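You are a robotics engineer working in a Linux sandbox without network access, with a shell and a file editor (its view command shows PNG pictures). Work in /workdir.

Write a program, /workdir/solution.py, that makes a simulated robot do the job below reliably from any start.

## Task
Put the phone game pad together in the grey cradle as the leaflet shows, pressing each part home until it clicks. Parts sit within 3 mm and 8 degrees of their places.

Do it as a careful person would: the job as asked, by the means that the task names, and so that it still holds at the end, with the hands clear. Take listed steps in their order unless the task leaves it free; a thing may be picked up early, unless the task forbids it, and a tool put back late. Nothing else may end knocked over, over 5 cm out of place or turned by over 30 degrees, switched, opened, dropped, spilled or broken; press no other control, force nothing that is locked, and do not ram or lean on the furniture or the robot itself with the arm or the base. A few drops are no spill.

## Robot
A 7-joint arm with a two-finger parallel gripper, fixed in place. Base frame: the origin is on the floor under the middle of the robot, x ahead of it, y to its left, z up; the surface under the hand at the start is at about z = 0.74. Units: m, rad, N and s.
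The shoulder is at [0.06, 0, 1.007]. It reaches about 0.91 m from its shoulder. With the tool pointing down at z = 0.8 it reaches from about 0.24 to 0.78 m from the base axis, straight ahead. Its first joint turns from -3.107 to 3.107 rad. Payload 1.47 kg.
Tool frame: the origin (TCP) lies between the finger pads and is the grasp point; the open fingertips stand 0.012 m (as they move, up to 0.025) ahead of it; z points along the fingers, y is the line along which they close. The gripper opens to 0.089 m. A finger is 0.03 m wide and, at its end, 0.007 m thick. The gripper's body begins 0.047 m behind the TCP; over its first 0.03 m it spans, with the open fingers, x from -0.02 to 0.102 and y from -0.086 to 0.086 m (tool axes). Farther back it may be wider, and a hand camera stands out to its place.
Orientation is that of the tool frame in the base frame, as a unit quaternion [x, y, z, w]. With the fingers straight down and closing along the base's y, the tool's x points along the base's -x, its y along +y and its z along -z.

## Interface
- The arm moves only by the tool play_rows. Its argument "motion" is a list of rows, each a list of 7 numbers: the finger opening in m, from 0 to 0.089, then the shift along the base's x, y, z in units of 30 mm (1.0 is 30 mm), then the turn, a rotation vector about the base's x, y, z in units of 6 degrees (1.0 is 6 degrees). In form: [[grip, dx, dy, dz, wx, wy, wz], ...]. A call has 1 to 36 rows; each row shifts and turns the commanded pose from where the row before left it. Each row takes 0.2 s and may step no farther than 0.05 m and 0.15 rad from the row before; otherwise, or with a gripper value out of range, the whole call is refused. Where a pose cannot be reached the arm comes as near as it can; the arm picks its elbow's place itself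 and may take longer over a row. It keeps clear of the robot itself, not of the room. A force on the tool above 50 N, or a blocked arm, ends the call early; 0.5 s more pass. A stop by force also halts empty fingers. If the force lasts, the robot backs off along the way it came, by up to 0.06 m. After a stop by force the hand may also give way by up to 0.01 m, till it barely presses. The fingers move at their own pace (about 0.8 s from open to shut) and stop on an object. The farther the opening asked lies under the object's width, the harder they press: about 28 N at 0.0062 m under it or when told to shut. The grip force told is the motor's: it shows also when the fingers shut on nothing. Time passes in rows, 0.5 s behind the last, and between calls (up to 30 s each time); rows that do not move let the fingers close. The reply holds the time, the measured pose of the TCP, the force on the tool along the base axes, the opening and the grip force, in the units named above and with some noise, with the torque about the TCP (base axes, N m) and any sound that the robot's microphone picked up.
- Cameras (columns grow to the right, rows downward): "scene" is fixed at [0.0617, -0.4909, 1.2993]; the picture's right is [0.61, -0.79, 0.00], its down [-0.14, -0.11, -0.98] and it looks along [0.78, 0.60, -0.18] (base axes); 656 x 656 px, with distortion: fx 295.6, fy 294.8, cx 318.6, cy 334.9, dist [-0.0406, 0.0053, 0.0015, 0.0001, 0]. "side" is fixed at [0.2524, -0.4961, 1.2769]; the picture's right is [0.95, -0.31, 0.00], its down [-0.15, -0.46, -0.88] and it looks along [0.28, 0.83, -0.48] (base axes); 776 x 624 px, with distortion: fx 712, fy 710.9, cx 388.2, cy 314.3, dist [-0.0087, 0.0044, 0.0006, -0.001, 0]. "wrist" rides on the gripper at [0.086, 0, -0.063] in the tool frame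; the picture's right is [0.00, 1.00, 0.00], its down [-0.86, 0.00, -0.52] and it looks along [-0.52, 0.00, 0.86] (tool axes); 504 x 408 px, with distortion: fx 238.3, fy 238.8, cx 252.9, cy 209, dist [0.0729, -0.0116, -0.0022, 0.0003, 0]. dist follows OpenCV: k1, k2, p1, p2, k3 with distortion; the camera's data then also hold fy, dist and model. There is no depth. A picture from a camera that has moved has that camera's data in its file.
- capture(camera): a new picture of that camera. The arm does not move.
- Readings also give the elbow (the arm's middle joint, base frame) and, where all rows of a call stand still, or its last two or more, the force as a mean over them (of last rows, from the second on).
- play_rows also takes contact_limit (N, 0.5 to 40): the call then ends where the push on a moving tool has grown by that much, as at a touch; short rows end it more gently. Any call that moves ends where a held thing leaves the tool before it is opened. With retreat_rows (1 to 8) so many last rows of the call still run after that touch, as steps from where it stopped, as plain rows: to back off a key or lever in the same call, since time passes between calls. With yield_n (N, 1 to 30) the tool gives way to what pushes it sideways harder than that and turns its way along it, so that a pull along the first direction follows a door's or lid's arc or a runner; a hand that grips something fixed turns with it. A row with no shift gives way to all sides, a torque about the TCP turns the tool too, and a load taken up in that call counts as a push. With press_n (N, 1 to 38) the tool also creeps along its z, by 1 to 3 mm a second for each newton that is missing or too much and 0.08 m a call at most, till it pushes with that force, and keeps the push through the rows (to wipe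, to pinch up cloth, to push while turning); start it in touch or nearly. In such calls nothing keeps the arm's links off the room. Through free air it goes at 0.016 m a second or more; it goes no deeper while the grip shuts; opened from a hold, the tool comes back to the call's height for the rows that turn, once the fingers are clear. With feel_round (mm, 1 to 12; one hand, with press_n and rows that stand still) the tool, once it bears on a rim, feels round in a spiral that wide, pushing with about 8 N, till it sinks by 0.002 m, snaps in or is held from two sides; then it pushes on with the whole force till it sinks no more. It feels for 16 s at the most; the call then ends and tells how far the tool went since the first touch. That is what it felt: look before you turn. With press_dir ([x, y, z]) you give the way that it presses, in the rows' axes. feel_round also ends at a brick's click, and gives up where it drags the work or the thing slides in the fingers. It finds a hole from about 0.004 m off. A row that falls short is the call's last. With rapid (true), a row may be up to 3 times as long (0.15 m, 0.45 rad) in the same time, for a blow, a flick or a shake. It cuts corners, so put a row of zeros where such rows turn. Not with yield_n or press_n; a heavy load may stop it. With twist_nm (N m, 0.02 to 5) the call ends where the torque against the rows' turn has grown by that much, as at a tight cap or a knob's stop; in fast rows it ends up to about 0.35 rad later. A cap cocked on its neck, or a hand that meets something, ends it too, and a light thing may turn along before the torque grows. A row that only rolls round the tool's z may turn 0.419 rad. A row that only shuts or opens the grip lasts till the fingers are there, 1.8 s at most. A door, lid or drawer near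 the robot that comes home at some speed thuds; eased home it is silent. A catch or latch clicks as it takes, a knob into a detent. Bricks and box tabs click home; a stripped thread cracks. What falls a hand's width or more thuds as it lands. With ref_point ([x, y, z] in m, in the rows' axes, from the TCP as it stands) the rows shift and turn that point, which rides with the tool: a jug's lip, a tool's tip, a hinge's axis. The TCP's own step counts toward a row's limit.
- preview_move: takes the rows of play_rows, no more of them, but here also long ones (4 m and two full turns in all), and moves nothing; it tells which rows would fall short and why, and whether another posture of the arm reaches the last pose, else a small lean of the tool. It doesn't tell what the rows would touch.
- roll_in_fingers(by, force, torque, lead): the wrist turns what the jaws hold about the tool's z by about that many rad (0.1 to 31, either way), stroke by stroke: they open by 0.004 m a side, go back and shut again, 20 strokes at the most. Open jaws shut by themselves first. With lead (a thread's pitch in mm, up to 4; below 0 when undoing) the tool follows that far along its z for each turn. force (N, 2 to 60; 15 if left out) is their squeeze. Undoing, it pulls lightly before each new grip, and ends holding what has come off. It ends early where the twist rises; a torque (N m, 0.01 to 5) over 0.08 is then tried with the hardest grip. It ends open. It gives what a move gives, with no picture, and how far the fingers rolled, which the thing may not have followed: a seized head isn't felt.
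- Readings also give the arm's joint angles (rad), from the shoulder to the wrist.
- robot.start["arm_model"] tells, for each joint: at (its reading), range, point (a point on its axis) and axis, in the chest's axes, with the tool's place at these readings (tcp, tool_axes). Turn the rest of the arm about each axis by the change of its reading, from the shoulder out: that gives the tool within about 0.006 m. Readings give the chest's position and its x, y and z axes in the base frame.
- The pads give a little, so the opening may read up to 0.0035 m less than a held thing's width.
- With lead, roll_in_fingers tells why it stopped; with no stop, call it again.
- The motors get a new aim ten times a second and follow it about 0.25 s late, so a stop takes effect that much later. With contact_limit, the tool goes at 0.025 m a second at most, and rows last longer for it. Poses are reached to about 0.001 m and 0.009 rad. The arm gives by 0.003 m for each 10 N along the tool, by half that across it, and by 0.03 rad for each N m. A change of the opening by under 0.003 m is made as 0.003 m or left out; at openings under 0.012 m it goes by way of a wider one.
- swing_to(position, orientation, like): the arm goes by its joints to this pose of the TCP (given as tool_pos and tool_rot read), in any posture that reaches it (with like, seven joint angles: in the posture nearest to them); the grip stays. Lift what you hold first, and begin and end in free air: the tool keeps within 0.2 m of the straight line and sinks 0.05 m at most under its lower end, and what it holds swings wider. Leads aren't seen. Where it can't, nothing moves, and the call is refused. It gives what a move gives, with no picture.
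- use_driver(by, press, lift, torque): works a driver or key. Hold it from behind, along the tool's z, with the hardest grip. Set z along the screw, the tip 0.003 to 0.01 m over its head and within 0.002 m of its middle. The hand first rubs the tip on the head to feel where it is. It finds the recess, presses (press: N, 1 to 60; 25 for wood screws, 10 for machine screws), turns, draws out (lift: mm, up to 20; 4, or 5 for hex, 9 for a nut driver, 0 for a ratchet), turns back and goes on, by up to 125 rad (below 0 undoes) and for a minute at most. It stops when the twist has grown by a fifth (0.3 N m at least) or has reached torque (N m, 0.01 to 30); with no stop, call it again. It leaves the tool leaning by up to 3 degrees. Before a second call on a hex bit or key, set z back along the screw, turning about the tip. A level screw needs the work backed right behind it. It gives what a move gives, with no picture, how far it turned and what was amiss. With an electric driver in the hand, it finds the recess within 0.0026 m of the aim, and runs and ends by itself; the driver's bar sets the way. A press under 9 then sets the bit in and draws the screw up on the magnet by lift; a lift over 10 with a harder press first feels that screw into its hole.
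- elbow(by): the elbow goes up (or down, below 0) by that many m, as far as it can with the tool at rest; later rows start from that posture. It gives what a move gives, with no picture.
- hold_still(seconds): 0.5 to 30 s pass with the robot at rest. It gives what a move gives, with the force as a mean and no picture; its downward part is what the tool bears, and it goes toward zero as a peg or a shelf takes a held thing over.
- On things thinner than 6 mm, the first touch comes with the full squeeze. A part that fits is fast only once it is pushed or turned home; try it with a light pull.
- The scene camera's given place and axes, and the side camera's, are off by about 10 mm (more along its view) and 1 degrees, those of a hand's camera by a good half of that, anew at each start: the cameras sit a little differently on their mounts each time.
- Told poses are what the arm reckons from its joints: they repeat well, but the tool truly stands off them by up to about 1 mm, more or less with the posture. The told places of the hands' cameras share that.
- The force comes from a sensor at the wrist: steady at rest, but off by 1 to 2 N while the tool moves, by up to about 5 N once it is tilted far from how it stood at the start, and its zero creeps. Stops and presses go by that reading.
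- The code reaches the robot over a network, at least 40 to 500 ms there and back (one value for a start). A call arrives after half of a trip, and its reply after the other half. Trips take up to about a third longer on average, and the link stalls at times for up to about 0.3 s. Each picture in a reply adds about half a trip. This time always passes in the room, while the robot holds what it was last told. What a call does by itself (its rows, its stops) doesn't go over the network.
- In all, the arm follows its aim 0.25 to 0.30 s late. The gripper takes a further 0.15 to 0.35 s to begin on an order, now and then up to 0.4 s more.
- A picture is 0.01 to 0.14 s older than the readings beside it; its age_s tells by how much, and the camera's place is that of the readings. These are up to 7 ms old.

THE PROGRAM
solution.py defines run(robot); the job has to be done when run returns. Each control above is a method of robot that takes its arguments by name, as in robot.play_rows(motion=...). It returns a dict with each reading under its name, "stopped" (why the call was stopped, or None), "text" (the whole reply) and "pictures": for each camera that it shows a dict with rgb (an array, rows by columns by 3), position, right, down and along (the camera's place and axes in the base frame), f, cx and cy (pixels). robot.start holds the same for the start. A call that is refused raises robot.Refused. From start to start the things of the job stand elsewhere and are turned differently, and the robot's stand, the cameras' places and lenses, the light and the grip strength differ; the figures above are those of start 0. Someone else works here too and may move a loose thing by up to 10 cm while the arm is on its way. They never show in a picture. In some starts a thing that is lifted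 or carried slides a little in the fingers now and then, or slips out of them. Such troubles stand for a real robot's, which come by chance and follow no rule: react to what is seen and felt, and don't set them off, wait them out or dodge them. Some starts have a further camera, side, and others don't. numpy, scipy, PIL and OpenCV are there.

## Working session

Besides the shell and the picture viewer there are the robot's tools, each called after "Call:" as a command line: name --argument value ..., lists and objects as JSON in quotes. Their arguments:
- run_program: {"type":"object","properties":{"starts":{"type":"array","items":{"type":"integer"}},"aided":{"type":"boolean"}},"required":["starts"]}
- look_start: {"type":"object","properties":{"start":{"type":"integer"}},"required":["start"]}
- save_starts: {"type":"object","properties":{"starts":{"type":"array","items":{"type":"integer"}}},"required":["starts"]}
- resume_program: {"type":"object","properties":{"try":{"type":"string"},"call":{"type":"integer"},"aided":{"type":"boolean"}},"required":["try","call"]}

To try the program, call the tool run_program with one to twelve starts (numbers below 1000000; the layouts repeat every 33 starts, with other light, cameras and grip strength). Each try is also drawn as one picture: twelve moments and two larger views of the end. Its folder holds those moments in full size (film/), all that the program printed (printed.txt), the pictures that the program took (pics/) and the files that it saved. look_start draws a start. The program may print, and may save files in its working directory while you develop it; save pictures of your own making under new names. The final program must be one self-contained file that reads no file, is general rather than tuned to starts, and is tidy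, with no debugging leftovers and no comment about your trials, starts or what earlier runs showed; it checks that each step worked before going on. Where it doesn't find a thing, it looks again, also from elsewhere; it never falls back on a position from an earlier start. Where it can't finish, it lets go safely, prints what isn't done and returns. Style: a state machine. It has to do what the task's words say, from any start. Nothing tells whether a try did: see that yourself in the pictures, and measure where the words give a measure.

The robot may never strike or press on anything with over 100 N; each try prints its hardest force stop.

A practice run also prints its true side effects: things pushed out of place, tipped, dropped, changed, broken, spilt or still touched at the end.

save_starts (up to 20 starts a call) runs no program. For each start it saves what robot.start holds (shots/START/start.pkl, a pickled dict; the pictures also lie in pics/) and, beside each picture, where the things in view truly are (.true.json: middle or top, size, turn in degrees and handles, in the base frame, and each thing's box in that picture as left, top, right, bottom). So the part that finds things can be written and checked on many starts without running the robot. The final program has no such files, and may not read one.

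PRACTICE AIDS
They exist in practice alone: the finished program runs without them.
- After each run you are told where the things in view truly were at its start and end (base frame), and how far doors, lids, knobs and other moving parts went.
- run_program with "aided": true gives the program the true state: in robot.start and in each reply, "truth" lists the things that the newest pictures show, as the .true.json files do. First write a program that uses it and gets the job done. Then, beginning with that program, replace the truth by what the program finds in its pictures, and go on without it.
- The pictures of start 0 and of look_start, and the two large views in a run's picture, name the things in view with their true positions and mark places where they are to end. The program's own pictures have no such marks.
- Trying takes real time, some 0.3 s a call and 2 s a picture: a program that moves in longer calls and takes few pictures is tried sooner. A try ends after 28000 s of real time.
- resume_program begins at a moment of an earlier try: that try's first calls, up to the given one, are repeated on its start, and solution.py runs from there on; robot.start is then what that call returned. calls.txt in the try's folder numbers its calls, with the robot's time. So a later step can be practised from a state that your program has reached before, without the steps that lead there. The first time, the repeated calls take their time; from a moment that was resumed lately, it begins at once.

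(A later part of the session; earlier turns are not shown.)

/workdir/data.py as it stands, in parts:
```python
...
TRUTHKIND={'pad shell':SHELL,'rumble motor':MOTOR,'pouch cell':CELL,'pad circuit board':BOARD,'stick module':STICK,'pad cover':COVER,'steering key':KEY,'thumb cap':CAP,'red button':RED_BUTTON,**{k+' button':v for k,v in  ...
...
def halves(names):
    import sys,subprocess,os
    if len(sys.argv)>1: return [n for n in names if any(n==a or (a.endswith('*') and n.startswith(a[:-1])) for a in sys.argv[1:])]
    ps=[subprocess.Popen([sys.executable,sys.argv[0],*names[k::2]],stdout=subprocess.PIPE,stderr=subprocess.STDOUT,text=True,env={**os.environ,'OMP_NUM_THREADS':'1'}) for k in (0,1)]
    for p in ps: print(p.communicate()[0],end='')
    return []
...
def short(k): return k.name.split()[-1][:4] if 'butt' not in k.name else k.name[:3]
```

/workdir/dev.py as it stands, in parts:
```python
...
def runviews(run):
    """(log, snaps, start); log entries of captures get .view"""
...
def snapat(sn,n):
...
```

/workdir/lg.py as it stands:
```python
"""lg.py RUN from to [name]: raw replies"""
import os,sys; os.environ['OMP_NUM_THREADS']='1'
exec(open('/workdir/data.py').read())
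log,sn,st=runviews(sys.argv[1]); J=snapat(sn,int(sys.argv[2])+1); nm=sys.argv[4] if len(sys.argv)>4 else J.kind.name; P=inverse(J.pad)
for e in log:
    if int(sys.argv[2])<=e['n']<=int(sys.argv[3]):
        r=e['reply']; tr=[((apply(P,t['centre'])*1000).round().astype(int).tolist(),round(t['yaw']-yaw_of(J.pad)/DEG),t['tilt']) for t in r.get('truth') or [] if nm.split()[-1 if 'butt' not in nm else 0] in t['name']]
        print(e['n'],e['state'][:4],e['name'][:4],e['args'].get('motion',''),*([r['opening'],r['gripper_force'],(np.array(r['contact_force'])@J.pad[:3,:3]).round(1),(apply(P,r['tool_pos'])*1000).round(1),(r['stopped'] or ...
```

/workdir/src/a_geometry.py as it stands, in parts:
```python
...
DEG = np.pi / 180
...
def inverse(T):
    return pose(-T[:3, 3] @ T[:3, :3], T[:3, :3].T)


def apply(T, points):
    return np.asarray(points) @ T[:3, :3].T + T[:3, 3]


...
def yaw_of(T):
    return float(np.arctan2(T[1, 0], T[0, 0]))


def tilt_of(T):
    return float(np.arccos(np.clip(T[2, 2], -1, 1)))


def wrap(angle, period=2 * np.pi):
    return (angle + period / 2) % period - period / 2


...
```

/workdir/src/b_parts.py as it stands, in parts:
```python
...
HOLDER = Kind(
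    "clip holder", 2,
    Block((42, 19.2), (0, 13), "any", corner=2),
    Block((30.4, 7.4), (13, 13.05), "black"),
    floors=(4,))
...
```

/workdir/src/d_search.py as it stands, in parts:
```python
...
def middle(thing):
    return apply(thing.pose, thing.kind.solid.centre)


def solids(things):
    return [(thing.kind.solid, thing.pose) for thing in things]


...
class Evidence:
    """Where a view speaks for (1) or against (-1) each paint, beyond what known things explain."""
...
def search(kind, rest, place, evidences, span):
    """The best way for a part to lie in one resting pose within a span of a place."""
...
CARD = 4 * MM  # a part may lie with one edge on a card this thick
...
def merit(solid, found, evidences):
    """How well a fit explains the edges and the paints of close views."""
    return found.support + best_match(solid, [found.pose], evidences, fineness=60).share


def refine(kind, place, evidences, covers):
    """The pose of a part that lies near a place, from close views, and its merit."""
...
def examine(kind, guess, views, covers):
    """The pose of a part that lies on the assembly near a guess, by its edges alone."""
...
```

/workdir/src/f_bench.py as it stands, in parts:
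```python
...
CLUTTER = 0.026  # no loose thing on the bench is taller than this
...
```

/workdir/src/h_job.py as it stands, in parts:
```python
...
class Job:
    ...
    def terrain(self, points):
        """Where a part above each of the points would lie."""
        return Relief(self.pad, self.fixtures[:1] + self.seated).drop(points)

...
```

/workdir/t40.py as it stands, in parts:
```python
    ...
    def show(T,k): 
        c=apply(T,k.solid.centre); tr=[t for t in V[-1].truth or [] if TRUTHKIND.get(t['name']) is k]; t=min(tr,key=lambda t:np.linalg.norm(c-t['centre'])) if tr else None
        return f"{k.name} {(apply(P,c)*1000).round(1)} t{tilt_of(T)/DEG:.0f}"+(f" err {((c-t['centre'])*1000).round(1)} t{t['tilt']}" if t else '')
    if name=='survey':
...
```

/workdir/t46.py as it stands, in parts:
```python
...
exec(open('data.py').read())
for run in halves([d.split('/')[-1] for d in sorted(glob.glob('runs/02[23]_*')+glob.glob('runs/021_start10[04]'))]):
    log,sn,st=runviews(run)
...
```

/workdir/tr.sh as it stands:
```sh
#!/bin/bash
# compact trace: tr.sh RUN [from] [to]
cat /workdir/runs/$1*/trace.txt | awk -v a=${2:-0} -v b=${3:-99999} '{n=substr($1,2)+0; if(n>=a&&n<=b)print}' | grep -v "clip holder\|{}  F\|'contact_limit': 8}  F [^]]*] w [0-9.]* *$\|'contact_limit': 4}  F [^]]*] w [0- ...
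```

```bash
cd /workdir; f(){ W=360 ./tr.sh $1 $2 $3 | grep -v -E "RECOVER|ADVANCE" | cut -c1-360; echo; }; grep -n "Setback" runs/023_start1{74,86,87,89}/trace.txt | grep -v "held thing" | cut -c1-120 | grep -v -E "\[(6[89]|7)[0-9]+ " ; f 023_start187 150 260
```

```text
runs/023_start174/trace.txt:137:[175 t394]   !! Setback('the arm fell short')
runs/023_start174/trace.txt:347:[395 t836]   !! Setback('the fingers met something')
runs/023_start174/trace.txt:408:[466 t978]   !! Setback('it does not lie in its seat')
runs/023_start174/trace.txt:445:[503 t1050]   !! Setback('it did not click, so it is upside down')
runs/023_start174/trace.txt:572:[660 t1373]   !! Setback('it did not click, so it is upside down')
runs/023_start186/trace.txt:51:[89 t239]   !! Setback('the fingers met something')
runs/023_start186/trace.txt:74:[110 t306]   !! Setback('it did not go in')
runs/023_start186/trace.txt:87:[119 t335]   !! Setback('it did not go in')
runs/023_start186/trace.txt:215:[270 t694]   !! Setback('the arm fell short')
runs/023_start186/trace.txt:381:[437 t1057]   !! Setback('the fingers did not close on it')
runs/023_start187/trace.txt:142:[178 t451]   !! Setback('the fingers did not close on it')
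runs/023_start189/trace.txt:293:[338 t730]   !! Setback('the fingers met something')
runs/023_start189/trace.txt:362:[417 t891]   !! Setback('it did not click, so it is upside down')

[151] INSPECT 3 cell | examine [-0.2 -0.5 15.7] y-0.3 t1.0 0.9
[155] PRESS 3 cell | c2 [0.4 0.7 32.9] F [0.1 0. 0.5] LIM  | p4} [0.3 1.5 32.6] F [0.3 -1.1 4.2] | p10 [0.3 1.6 32.4] F [0.2 -1.8 9.8] | p16 [0.3 1.3 31.5] F [0.8 -3. 15.6] snap | p1 [-0.2 -1.5 31.7] F [0.4 0.6 0.7] 
[162] LOCATE 4 board | refine [-185.3 146.7 12. ] y3.2 t0.0 1.46 | at [-185.3 146.7 12. ] y3.2 t0.0 plan home w42/82 l-25>-25 [-9.1 0. 1.5] cpu6
[168] PICK 4 board | fit board [0.78 -0.23 0. ] [0. -0. -0.1] 0.81 | !! Setback('the fingers did not close on it')
[178] LOCATE 4 board | refine [-186.2 140.8 12. ] y-7.3 t0.0 1.44 | at [-186.2 140.8 12. ] y-7.3 t0.0 plan home w42/60 l-25>-25 [26.7 -0. 1.5] cpu6
[183] PICK 4 board | fit board [0.42 -0.04 0. ] [0. -0. -0.] 0.87
[191] CARRY 4 board | fit board [0.1 -0.57 0. ] [-0. 0. 0.8] 0.46 | fit board [0.13 -0.45 -0.23] [-0. 0.1 0.6] 0.44 | fit cradle [0.63 -0.15 0. ] [0. -0. -0.1] 0.87 | fit shell [-0.47 -0.04 -0. ] [-0. 0. 0.1] 0.21
[193] SEAT 4 board | c2 [0.1 0.5 4.7] F [0.6 0.7 0.1] LIM  | p5 [0.4 0.8 4.4] F [0.6 0.8 4.2] | p1 [0.3 -0.2 4.5] F [0.2 0.4 0.5] 
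[199] INSPECT 4 board | examine [-0.6 0.3 28.1] y-1.2 t0.2 0.81
[203] PRESS 4 board | c2 [-0.3 0.4 27.5] F [0.4 0.4 0.9] LIM  | p4} [-0.2 0.9 27.4] F [0.1 -0.2 3.3] | p10 [0.1 1.1 27. ] F [0.4 -0.8 8.7] | p16 [0.1 0.8 25.9] F [0.5 -2.8 15. ] snap | p1 [-0. -2.3 26.2] F [0.4 0.5 0.8] 
[210] LOCATE 5 stick module | refine [-24. -114.5 0. ] y56.2 t0.0 1.42 | at [-24. -114.5 0. ] y56.2 t0.0 plan home w15/23 l0>0 [-0. -0. 4.4] cpu4
[214] PICK 5 stick module | fit stick module [-0.13 -0.33 0. ] [0. -0. -0.3] 0.86
[221] CARRY 5 stick module | fit stick module [0.05 0. 0. ] [0. -0. -0.2] 0.76 | fit stick module [0.07 -0.02 0.35] [-0. -0. 0.1] 0.71 | fit cradle [0.23 -0.36 0. ] [0. -0. -0.] 0.81 | fit board [-0.16 -0.06 -0. ] [0. -0. -0.3] 0.74
[223] SEAT 5 stick module | c2 [0.4 0.6 2.1] F [0.4 0.1 0.5] LIM  | p5 [0.3 1.3 1.9] F [0.8 0.9 4.1] | p10 [0.3 1.4 1.7] F [0.4 -0.7 8.2] | p16 [0.1 1.4 1.5] F [0.6 -1.2 15.3] | p24 [0.3 0.8 -1.2] F [0.6 -1.5 21.6] snap | p1 [0.2 0.5 -1.1] F [0.1 -0.7 3.3] 
[232] LOCATE 6 stick module | refine [197.2 -48.1 4. ] y68.0 t0.0 1.32 | at [197.2 -48.1 4. ] y68.0 t0.0 plan home w15/23 l0>0 [-0. 0. 4.4] cpu4
[236] PICK 6 stick module | fit stick module [-0.04 0.61 -0. ] [-0. 0. 0.1] 0.82
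[242] CARRY 6 stick module | fit stick module [0.27 0. 0. ] [-0. 0. 0.1] 0.69 | fit stick module [0.04 0.01 -0.24] [-0. 0. 0.1] 0.75 | fit cradle [0.43 0.09 0. ] [0. -0. -0.] 0.82 | fit board [0.18 -0.07 0. ] [0. -0. -0.2] 0.61
[245] SEAT 6 stick module | c2 [-0.5 0.2 2. ] F [0.4 0.3 0.7] LIM  | p5 [-0.5 0.8 1.8] F [0.8 0.1 4.5] | p10 [-0.5 0.7 1.7] F [0.5 -1.2 8.5] | p16 [-0.5 0.5 1.5] F [0.1 -1.1 14.5] | p24 [-0.3 -0.1 -0. ] F [-0.1 -1.3 23.4] snap | p1 [-0.2 -0.7 0.1] F [0.6 1.7 2.9] 
[254] LOCATE 7 cover | refine [219.1 173.4 4. ] y-11.7 t0.0 1.39
[260] DRAW_NEAR 7 cover
```

```bash
cd /workdir; f(){ W=360 ./tr.sh $1 $2 $3 | grep -v -E "RECOVER|ADVANCE" | cut -c1-360; echo; }; f 023_start174 155 215; python lg.py 023_start174 164 176 | cut -c1-150; f 023_start186 240 330; f 023_start186 420 460;  f 023_start189 322 350
```

```text
 | {'by': 0.3} [0.4 1.6 58.2] F [-0.4 0.3 -0.1] | {'by': 0.3} [0.2 -0.9 53.1] F [-0.4 0.2 -0.4] | c2 [-0.3 0.4 33.4] F [-0.3 -0. 0.3] LIM  | p4} [-0.6 1.2 33.3] F [0. -0.5 4.7] | p10 [-0.9 1.6 33.1] F [0.4 -1.4 9.9] | p16 [-1.1 1.5 31.9] F [2.3 -2.5 16.6] snap | p1 [1.1 -0.8 32.2] F [0. 0.1 1.4] 
[164] LOCATE 4 board | refine [-185.9 149.5 12. ] y3.1 t0.0 1.6 | at [-185.9 149.5 12. ] y3.1 t0.0 plan home w42/50 l-57>-57 [45.6 0. 7.8] cpu7
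[170] PICK 4 board | !! Setback('the arm fell short')
[175] LOCATE 4 board | refine [-185.6 149.4 12. ] y3.1 t0.0 1.61 | at [-185.6 149.4 12. ] y3.1 t0.0 plan home w42/60 l-45>-45 [-10.6 0. 5.8] cpu6
[180] PICK 4 board | fit board [-0.44 -0.02 0. ] [-0. -0. -0.] 0.97
[187] CARRY 4 board | fit board [-0.14 0.19 0. ] [0. 0. 0.2] 0.88 | fit board [-0.14 0.2 0.64] [0. -0. 0.2] 0.87 | fit cradle [-0.56 -0.26 0. ] [0. 0. 0.] 0.73 | fit shell [-0.04 -0.08 0. ] [-0. -0. -0.] 0.32
[191] SEAT 4 board | c2 [0.1 0.2 5.1] F [-0.6 1.5 1. ] LIM  | p5 [0.1 0.3 4.8] F [-0.3 0.8 5.9] | p1 [-0. -0.3 5.8] F [-0.9 1.1 0.3] 
[197] INSPECT 4 board | examine [-0. 0. 28.9] y-1.0 t0.3 0.85
[203] PRESS 4 board | c2 [0.2 0.4 28. ] F [-0. 0.3 0.9] LIM  | p4} [-0.1 0.7 27.8] F [-0.4 0.4 3.4] | p10 [-0. 1.1 27.4] F [0.3 -0.2 8.9] | p16 [-0.2 1.1 26.4] F [0.2 0.3 12.9] snap | p1 [1.4 -1.2 26.9] F [-0.9 0.8 1. ] 
[212] LOCATE 5 stick module


164 pres play 1 0.0 16.2 [-0.3  0.2 -0.1] [ 1.6 -1.3 81. ]   [([-187, 149, 15], 3, 0)]
165 loca play 9 0.0887 0.2 [-0.3  0.1 -0.2] [-49.9  75.   77.3]   [([-187, 149, 15], 3, 0)]
166 loca play 8 0.0887 0.1 [-0.   0.2 -0. ] [-100.   150.2   72.7]   [([-187, 149, 15], 3, 0)]
167 loca capt  [([-187, 149, 15], 3, 0)]
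168 loca play 10 0.0887 0.0 [-0.7  0.1 -0.4] [-141.6  146.7   95.3]   [([-187, 149, 15], 3, 0)]
169 loca play 9 0.0887 0.0 [-0.4  0.3  0.1] [-183.2  143.   117.5]   [([-187, 149, 15], 3, 0)]
170 loca capt  [([-187, 149, 15], 3, 0)]
171 pick play 11 0.0748 0.0 [-0.5  0.2  0.1] [-150.2  146.8   90.2]   [([-187, 149, 15], 3, 0)]
172 pick play 10 0.0748 0.1 [-0.5  0.3  0.1] [-150.4  146.7   90.2]   [([-187, 149, 15], 3, 0)]
173 pick play 12 0.0748 0.0 [-0.5  0.4 -0.1] [-146.6  145.7   87.5]   [([-187, 149, 15], 3, 0)]
174 pick play 11 0.0748 0.0 [-0.7  0.3  0. ] [-142.6  144.    84.6]   [([-187, 149, 15], 3, 0)]
175 pick play 10 0.0748 0.2 [-0.3  0.8  0.3] [-139.4  143.7   83.1]   [([-187, 149, 15], 3, 0)]
176 loca play 10 0.0887 0.1 [-0.7  0.7  0. ] [-101.1  148.7   72.1]   [([-187, 149, 15], 3, 0)]
 | refine [-185.3 149.2 12. ] y3.1 t0.0 1.49
[245] DRAW_NEAR 4 board | c2 F [-0.2 1.2 1.2] 
[250] LOCATE 4 board | refine [-185.3 149.5 12. ] y3.0 t0.0 1.46
[255] DRAW_NEAR 4 board | c2 F [-0. 1. 1.1] LIM  | {'contact_limit': 15} F [-0.4 0.4 2.8] 
[261] LOCATE 4 board | refine [-169.9 148.3 12. ] y-2.6 t0.0 1.45 | at [-169.9 148.3 12. ] y-2.6 t0.0 plan home w42/70 l-62>-62 [19.8 -0. 8.4] cpu7
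[266] PICK 4 board | !! Setback('the arm fell short')
[270] LOCATE 4 board | refine [-169.7 148.8 12. ] y-2.6 t0.0 1.45 | at [-169.7 148.8 12. ] y-2.6 t0.0 plan home w42/82 l-57>-57 [-3.7 0. 7.8] cpu7
[276] PICK 4 board | fit board [-0.01 -0.28 0. ] [-0. -0. -0.] 0.96
[283] CARRY 4 board | fit board [0.5 0.43 -0. ] [0. 0. 0.6] 0.66 | fit board [0.66 0.34 1.01] [0. 1. 0.6] 0.88 | fit cradle [0.54 -0.33 -0. ] [0. 0. 0.1] 0.58 | fit shell [-0.42 -0.09 0. ] [-0. -0. -0.] 0.37
[286] SEAT 4 board | c2 [-0.1 0.2 4.5] F [-0.2 0.8 0.8] LIM  | p5 [-0.1 0.4 4. ] F [-0.7 1.4 4.5] | p1 [-0.2 -0.3 4.7] F [-0.1 0.7 0.9] 
[292] INSPECT 4 board | examine [-0.2 -0.5 28.4] y-0.6 t0.0 0.84
[297] PRESS 4 board | c2 [-0.3 0.7 27.3] F [-0. 1. -0.1] LIM  | p4} [-0.3 1.4 27.1] F [-0.1 1.7 3.3] | p10 [-0.5 2.2 26.9] F [0.4 0.1 9.2] | p16 [-0.6 1.9 25.7] F [0.9 -0.6 13.9] snap | p1 [0.2 -0.2 26.1] F [-0.4 2.1 2.4] 
[305] LOCATE 5 stick module | refine [152.9 14.1 4. ] y161.3 t0.0 1.42 | at [152.9 14.1 4. ] y161.3 t0.0 plan home w15/23 l0>0 [-0. 0. 4.4] cpu5
[311] PICK 5 stick module | fit stick module [-0.19 0.26 -0. ] [-0. -0. -0.4] 0.89
[318] CARRY 5 stick module | fit stick module [0.04 -0.13 0. ] [-0. -0. -0.3] 0.9 | fit stick module [0.01 -0.14 0.54] [-0. 0. -0.1] 0.9 | fit cradle [-0.07 -0.11 0. ] [-0. -0. -0.] 0.86 | fit board [0.07 -0.11 0. ] [-0. -0. -0.3] 0.76
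[321] SEAT 5 stick module | c2 [0.1 0.7 2.1] F [0.1 0.9 -0. ] LIM  | p5 [-0.2 1. 1.9] F [0.4 -0.1 4.6] | p10 [-0.3 0.8 1.8] F [0.4 -0.6 9.6] | p16 [-0.3 0.6 1.7] F [0.6 -0.6 14.9] | p24 [-0.5 0.3 -0.1] F [0.4 -1.1 23. ] snap | p1 [-0.1 -0.6 -0. ] F [-0.6 2.5 1.9] 
[330] LOCATE 6 stick module


 | p1 [-0.7 -0.6 0.3] F [0.4 0.4 2.8] 
[422] LOCATE 10 orange button | refine [-183. 0.6 4. ] y135.1 t0.0 1.68 | at [-183. 0.6 4. ] y135.1 t0.0 plan home w10/18 l-12>-12 [-9.7 0. 9.3] cpu5
[428] PICK 10 orange button | fit orange button [0.19 -0.27 0. ] [0. 0. -0.] 0.9 | !! Setback('the fingers did not close on it')
[437] LOCATE 10 orange button | refine [-177.7 4.1 8.2] y117.0 t93.8 1.28 | refine [-177.4 4.6 9.1] y112.3 t90.0 1.59 | at [-177.4 4.6 9.1] y112.3 t90.0 plan BENCH [-30. -174. 5.1] y-0.0 t90.0 w12/20 l12>12 [9.7 -0.3 5.9] cpu7
[447] PICK 10 orange button | fit orange button [0.18 0.29 -0. ] [0. 0. 0.7] 0.81
[456] CARRY 10 orange button | fit orange button [0.26 -0.04 -0. ] [-0. -0. -0.3] 0.89 | fit orange button [0.01 0.01 -0.85] [0. -0. 0.] 0.89
[460] SET_DOWN 10 orange button


 | p10 [-0.3 0.2 0.9] F [0.1 0.3 7. ] | p16 [-0.7 0.7 -0.1] F [1.3 -3.2 16.7] snap | p1 [-0.1 -1.1 0.5] F [0.1 0. 3. ] 
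[326] LOCATE 10 orange button | refine [-223.7 90.3 5.1] y-5.1 t90.0 1.51 | at [-223.7 90.3 5.1] y-5.1 t90.0 plan BENCH [-147.5 -180. 1.8] y-0.0 t25.0 w10/18 l0>-65 [-4.2 0. 18.5] cpu6
[332] PICK 10 orange button | fit orange button [0.16 -0. -0. ] [0. 0. 0.8] 0.9 | c4 F [0.3 -0. 0.9] LIM  | !! Setback('the fingers met something')
[338] LOCATE 10 orange button | refine [-224.9 78.1 5.1] y173.8 t90.0 1.56 | at [-223.6 90. 5.1] y173.8 t90.0 plan BENCH [-240. -174.1 5.1] y-180.0 t90.0 w12/20 l0>0 [0. -0.8 6. ] cpu5
[344] PICK 10 orange button | fit orange button [-0.09 -0.28 0. ] [-0. -0. -0.8] 0.63
```

```bash
cd /workdir; cat > t47.py <<'E'
"""outcomes of picks by grasp, from traces"""
import re,glob,sys,collections
rows=collections.defaultdict(list)
for f in sorted(sum([glob.glob(f'runs/{r}_*/trace.txt') for r in sys.argv[1].split(',')],[])):
    L=open(f).read().split('\n'); 
    for i,l in enumerate(L):
        m=re.search(r' t(\d+\.\d) plan (home|BENCH|HOLDER).*? w(\d+)/(\d+) l(-?\d+)>(-?\d+) \[(.*?)\]',l)
        if not m or i+1>=len(L) or 'PICK' not in L[i+1]: continue
        kind=L[i+1].split('PICK')[1].split(None,1)[1]; out='?'
        for k in L[i+2:i+30]:
            if '!!' in k: out='met' if 'met something' in k else 'noclose' if 'did not close' in k else 'left' if 'left the tool' in k or 'slipped' in k else 'short' if 'fell short' in k else k.split('!!')[1][:40]; break
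            if re.search(r'\] (SEAT|SET_DOWN|STAND_UP) ',k): out='ok'; break
        kind='button' if 'button' in kind else kind
        if len(sys.argv)>2 and kind not in sys.argv[2:]: continue
        tip=[round(float(x)) for x in m[7].split()]
        rows[(kind,round(float(m[1])/45)*45,f'w{m[3]}'+('' if int(m[4])-int(m[3])<10 else 'A'),abs(int(m[5])),tuple(abs(x) for x in tip) if kind=='button' else '')].append(out if out=='ok' else out+'@'+f.split('/')[1][-3:]+':'+l.split()[0][1:])
for k in sorted(rows,key=str):
    v=rows[k]; print(*k,'ok',v.count('ok'),*[x for x in v if x!='ok'][:9])
E
python t47.py 020,022,023 | cut -c1-230
```

```text
board 0 w42 0  ok 10
board 0 w42 25  ok 4
board 0 w42 57  ok 0 short@t75:171 short@174:170
board 0 w42 62  ok 1
board 0 w42A 25  ok 4 left@154:189 noclose@187:168
board 0 w42A 33  ok 2
board 0 w42A 45  ok 5
board 0 w42A 57  ok 2 noclose@t87:176
board 0 w42A 62  ok 0 short@186:266
button 0 w10 0 (0, 0, 6) ok 69  Setback('it has moved')@139:373
button 0 w10 0 (0, 0, 7) ok 1
button 0 w10 0 (10, 0, 6) ok 1
button 0 w10 0 (5, 0, 6) ok 3 left@132:391
button 0 w10 0 (8, 0, 6) ok 6
button 0 w10 12 (10, 0, 9) ok 3 noclose@186:428
button 0 w10 12 (5, 0, 9) ok 1
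button 0 w10 25 (11, 0, 12) ok 3 left@174:569
button 0 w10 45 (11, 0, 12) ok 1
button 0 w9 0 (0, 0, 6) ok 21
button 0 w9 0 (5, 0, 6) ok 1
button 0 w9 0 (8, 0, 6) ok 2
button 180 w10 0 (10, 0, 6) ok 1
button 180 w10 0 (10, 0, 7) ok 1
button 180 w10 0 (10, 0, 8) ok 1
button 180 w9 0 (10, 0, 7) ok 0 left@167:511
button 90 w10 0 (4, 0, 16) ok 2
button 90 w10 0 (4, 0, 18) ok 8 met@174:689 met@174:704 met@174:735 met@189:332 left@196:423
button 90 w10 0 (4, 0, 19) ok 1
button 90 w10 12 (13, 3, 6) ok 0 met@132:481
button 90 w10 12 (2, 1, 6) ok 0 met@141:359
button 90 w10 12 (6, 5, 6) ok 0 met@132:460
button 90 w10 12 (7, 3, 6) ok 0 noclose@141:372 noclose@141:451
button 90 w10 25 (11, 2, 6) ok 0 noclose@141:481
button 90 w10 25 (16, 2, 6) ok 0 noclose@141:423
button 90 w10 25 (9, 6, 6) ok 0 noclose@141:387 noclose@141:403
button 90 w10 33 (15, 4, 6) ok 0 noclose@141:437
button 90 w10 45 (11, 7, 6) ok 0 noclose@141:465
button 90 w11 0 (12, 3, 6) ok 1
button 90 w12 0 (0, 1, 6) ok 1 met@174:719
button 90 w12 12 (10, 0, 6) ok 1 met@174:388
button 90 w12 12 (2, 1, 6) ok 0 met@t75:397 met@t75:410 met@t75:450
button 90 w12 25 (11, 4, 6) ok 1
button 90 w12 25 (6, 2, 6) ok 0 met@t75:424 met@t75:436
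button 90 w12A 25 (11, 6, 6) ok 1
button 90 w12A 45 (11, 7, 6) ok 0 left@186:561
button 90 w9 0 (4, 0, 18) ok 4 met@134:334
button 90 w9 0 (5, 1, 6) ok 1
button 90 w9 45 (16, 10, 6) ok 0 noclose@134:284
cell 0 w32 0  ok 26 left@167:141 left@196:164
cover 0 w58 0  ok 22 left@147:264
cover 0 w58 33  ok 1
cover 0 w58A 33  ok 2
motor 0 w14 0  ok 1
motor 0 w24 12  ok 5
motor 0 w24 25  ok 47  Setback('it has moved')@t73:90
motor 90 w11 0  ok 3
motor 90 w24 0  ok 3
phone clip 0 w30 0  ok 5
phone clip 90 w30 0  ok 9
phone clip 90 w30 57  ok 13
phone clip 90 w30 62  ok 1 left@186:715
phone clip 90 w30A 57  ok 2 noclose@154:629 noclose@154:642
phone clip 90 w30A 62  ok 1 short@154:656
shell 0 w58 0  ok 22 left@186:67 met@186:81
shell 0 w58 12  ok 6
steering key 0 w24 0  ok 22  Setback('it has moved')@154:382
steering key 0 w24 33  ok 1
stick module 0 w15 0  ok 48
stick module 0 w15 12  ok 5
thumb cap 0 w19 0  ok 31
thumb cap 0 w19 12  ok 2
thumb cap 0 w19 25  ok 1
thumb cap 0 w19 45  ok 2
```

```bash
cd /workdir; cat > t48.py <<'E'
"""parts off the bench: believed / resting / resting examined"""
exec(open('data.py').read())
import time
for run in halves([d.split('/')[-1] for d in sorted(glob.glob('runs/02[23]_*'))]):
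  log,sn,st=runviews(run)
  for (n,name,_),(m,*_) in zip(sn,sn[1:]):
    if name not in('locate','inspect'): continue
    J=snapat([x for x in sn if x[0]==n and x[1]==name],n); V=[e['view'] for e in log if 'view' in e and n<e['n']<=m][:2]; P=inverse(J.pad)
    if J.part is None: J.part=J.loose.pop([t.kind for t in J.loose].index(J.kind))
    k=J.kind; centre=middle(J.part); place=J.terrain(centre)
    if len(V)<2 or not(place[2]>J.pad[2,3]+CARD or centre[2]>J.pad[2,3]+CLUTTER): continue
    cov=solids(J.others); a=examine(k,J.part.pose,V,cov)
    if a.support>0.8: continue
    E=[Evidence(v,J.grey,J.others) for v in V]; b=refine(k,place,E,cov); c=examine(k,b.pose,V,cov)
    def show(T):
        c=apply(T,k.solid.centre); tr=[t for t in V[-1].truth or [] if TRUTHKIND.get(t['name']) is k]; t=min(tr,key=lambda t:np.linalg.norm(c-t['centre'])) if tr else None
        return f"t{tilt_of(T)/DEG:.0f}"+(f"/{t['tilt']} e{np.linalg.norm((c-t['centre'])[:2])*1000:.1f}"+(f" y{wrap(yaw_of(T)/DEG-t['yaw'],90):.0f}" if k.turns else '') if t else '')
    print(run[-3:],n,name[:3],short(k),f'| A {a.support:.2f} m{merit(k.solid,a,E):.2f}',show(a.pose),f'| B m{b.support:.2f}',show(b.pose),f'| C {c.support:.2f} m{merit(k.solid,c,E):.2f}',show(c.pose),flush=True)
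E
OMP_NUM_THREADS=1 timeout 560 python t48.py
```

```text
132 84 ins shel | A 0.67 m0.65 t0/0 e0.9 y-0 | B m0.51 t0/0 e1.0 y-0 | C 0.66 m0.64 t0/0 e0.9 y-0
132 423 loc tea | A 0.55 m0.27 t91/0 e10.4 | B m1.37 t0/0 e0.4 | C 0.69 m1.36 t4/0 e1.0
132 432 loc tea | A 0.60 m0.56 t98/0 e15.0 | B m0.46 t90/0 e15.6 | C 0.66 m0.64 t88/0 e15.2
132 436 loc tea | A 0.65 m0.65 t88/0 e15.6 | B m0.39 t90/0 e16.0 | C 0.50 m0.50 t96/0 e16.1
132 440 loc tea | A 0.47 m0.62 t91/0 e10.0 | B m1.32 t0/0 e0.4 | C 0.61 m1.32 t3/0 e0.2
132 445 loc tea | A 0.77 m0.71 t77/0 e16.9 | B m1.49 t0/0 e0.3 | C 0.79 m1.48 t2/0 e0.4
132 455 loc tea | A 0.79 m0.71 t75/0 e15.4 | B m0.47 t90/0 e25.1 | C 0.57 m0.57 t88/0 e25.1
132 466 loc tea | A 0.65 m0.32 t85/0 e11.5 | B m0.44 t90/0 e15.9 | C 0.54 m0.53 t93/0 e15.8
132 477 loc tea | A 0.60 m0.49 t71/0 e15.9 | B m1.41 t0/0 e0.4 | C 0.79 m1.45 t3/0 e0.6
136 82 ins shel | A 0.62 m0.62 t0/0 e0.9 y-0 | B m0.36 t0/0 e0.9 y-3 | C 0.63 m0.62 t1/0 e0.9 y-0
141 81 ins shel | A 0.66 m0.65 t0/0 e1.2 y0 | B m0.65 t0/0 e1.0 y0 | C 0.66 m0.65 t0/0 e1.2 y0
153 87 ins shel | A 0.61 m0.61 t0/0 e1.2 y0 | B m0.61 t0/0 e1.6 y0 | C 0.61 m0.61 t0/0 e1.2 y0
167 86 ins shel | A 0.65 m0.64 t1/0 e2.3 y0 | B m0.33 t0/0 e1.3 y-3 | C 0.65 m0.64 t1/0 e2.3 y0
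167 485 ins red | A 0.68 m1.28 t14/180 e2.0 | B m1.21 t24/180 e2.7 | C 0.68 m1.27 t20/180 e2.4
167 489 loc red | A 0.74 m1.35 t8/180 e2.4 | B m1.10 t0/180 e1.4 | C 0.73 m1.34 t1/180 e1.9
167 505 loc red | A 0.73 m1.32 t167/180 e1.8 | B m1.21 t28/180 e1.2 | C 0.68 m1.30 t15/180 e2.3
174 77 ins shel | A 0.68 m0.67 t0/0 e1.5 y-0 | B m0.66 t0/0 e1.6 y-0 | C 0.68 m0.68 t0/0 e1.5 y-0
174 462 ins whi | A 0.77 m0.77 t11/180 e1.2 | B m0.51 t90/180 e2.5 | C 0.66 m0.66 t83/180 e2.7
174 503 loc whi | A 0.71 m0.71 t175/180 e1.5 | B m0.37 t0/180 e9.3 | C 0.76 m0.76 t17/180 e2.3
186 75 loc shel | A 0.31 m0.31 t6/10 e6.9 y-9 | B m0.50 t6/10 e0.7 y-1 | C 0.68 m0.69 t10/10 e0.7 y-0
186 89 loc shel | A 0.46 m0.45 t8/7 e1.3 y-3 | B m0.52 t5/7 e0.4 y-1 | C 0.68 m0.68 t7/7 e0.4 y-1
186 125 loc shel | A 0.69 m0.70 t8/9 e0.1 y-1 | B m0.50 t6/9 e0.2 y-1 | C 0.69 m0.70 t8/9 e0.1 y-1
186 146 ins shel | A 0.63 m0.63 t0/0 e0.2 y-0 | B m0.51 t0/0 e1.8 y-0 | C 0.63 m0.63 t0/0 e0.2 y-0
189 79 ins shel | A 0.58 m0.57 t0/0 e0.2 y0 | B m0.41 t1/0 e0.8 y1 | C 0.58 m0.56 t0/0 e0.1 y0
189 417 loc ora | A 0.79 m1.47 t172/180 e0.3 | B m1.05 t0/180 e0.9 | C 0.79 m1.48 t7/180 e0.2
196 94 ins shel | A 0.69 m0.68 t0/0 e0.5 y0 | B m0.68 t0/0 e0.6 y-0 | C 0.69 m0.68 t0/0 e0.5 y0
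134 83 ins shel | A 0.69 m0.68 t1/0 e0.1 y-0 | B m0.71 t0/0 e0.2 y-0 | C 0.69 m0.68 t1/0 e0.1 y-0
134 418 ins red | A 0.80 m1.40 t3/180 e0.7 | B m1.06 t0/180 e1.1 | C 0.76 m1.38 t2/180 e0.9
139 76 ins shel | A 0.57 m0.56 t0/0 e0.2 y-0 | B m0.41 t0/0 e1.5 y-0 | C 0.57 m0.55 t0/0 e0.1 y0
139 561 loc clip | A 0.72 m1.27 t2 | B m-0.02 t90 | C 0.43 m0.12 t97
147 86 ins shel | A 0.61 m0.60 t0/0 e0.7 y-0 | B m0.48 t0/0 e0.3 y-0 | C 0.61 m0.60 t0/0 e0.6 y-0
154 84 ins shel | A 0.70 m0.68 t1/0 e0.2 y0 | B m0.46 t0/0 e1.9 y0 | C 0.70 m0.68 t0/0 e0.2 y0
154 619 loc clip | A 0.39 m0.20 t87 | B m1.67 t90 | C 0.84 m1.68 t90
154 637 loc clip | A 0.39 m0.76 t82 | B m1.70 t90 | C 0.90 m1.71 t90
154 688 loc clip | A 0.24 m-0.22 t7 | B m1.00 t90 | C 0.77 m1.45 t89
154 772 loc clip | A 0.29 m-0.16 t1 | B m0.90 t90 | C 0.49 m0.90 t93
172 82 ins shel | A 0.74 m0.73 t0/0 e0.7 y0 | B m0.73 t0/0 e0.6 y0 | C 0.73 m0.73 t0/0 e0.7 y0
181 87 ins shel | A 0.66 m0.65 t0/0 e0.6 y0 | B m0.64 t0/0 e0.8 y0 | C 0.66 m0.65 t0/0 e0.6 y0
187 81 ins shel | A 0.50 m0.49 t0/0 e0.5 y-0 | B m0.45 t0/0 e0.3 y-0 | C 0.47 m0.46 t0/0 e0.4 y-0
187 517 loc clip | A 0.76 m1.25 t1 | B m0.08 t90 | C 0.35 m0.10 t86
191 77 ins shel | A 0.66 m0.65 t0/0 e0.1 y0 | B m0.52 t0/0 e0.8 y-0 | C 0.66 m0.65 t0/0 e0.2 y-0
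```

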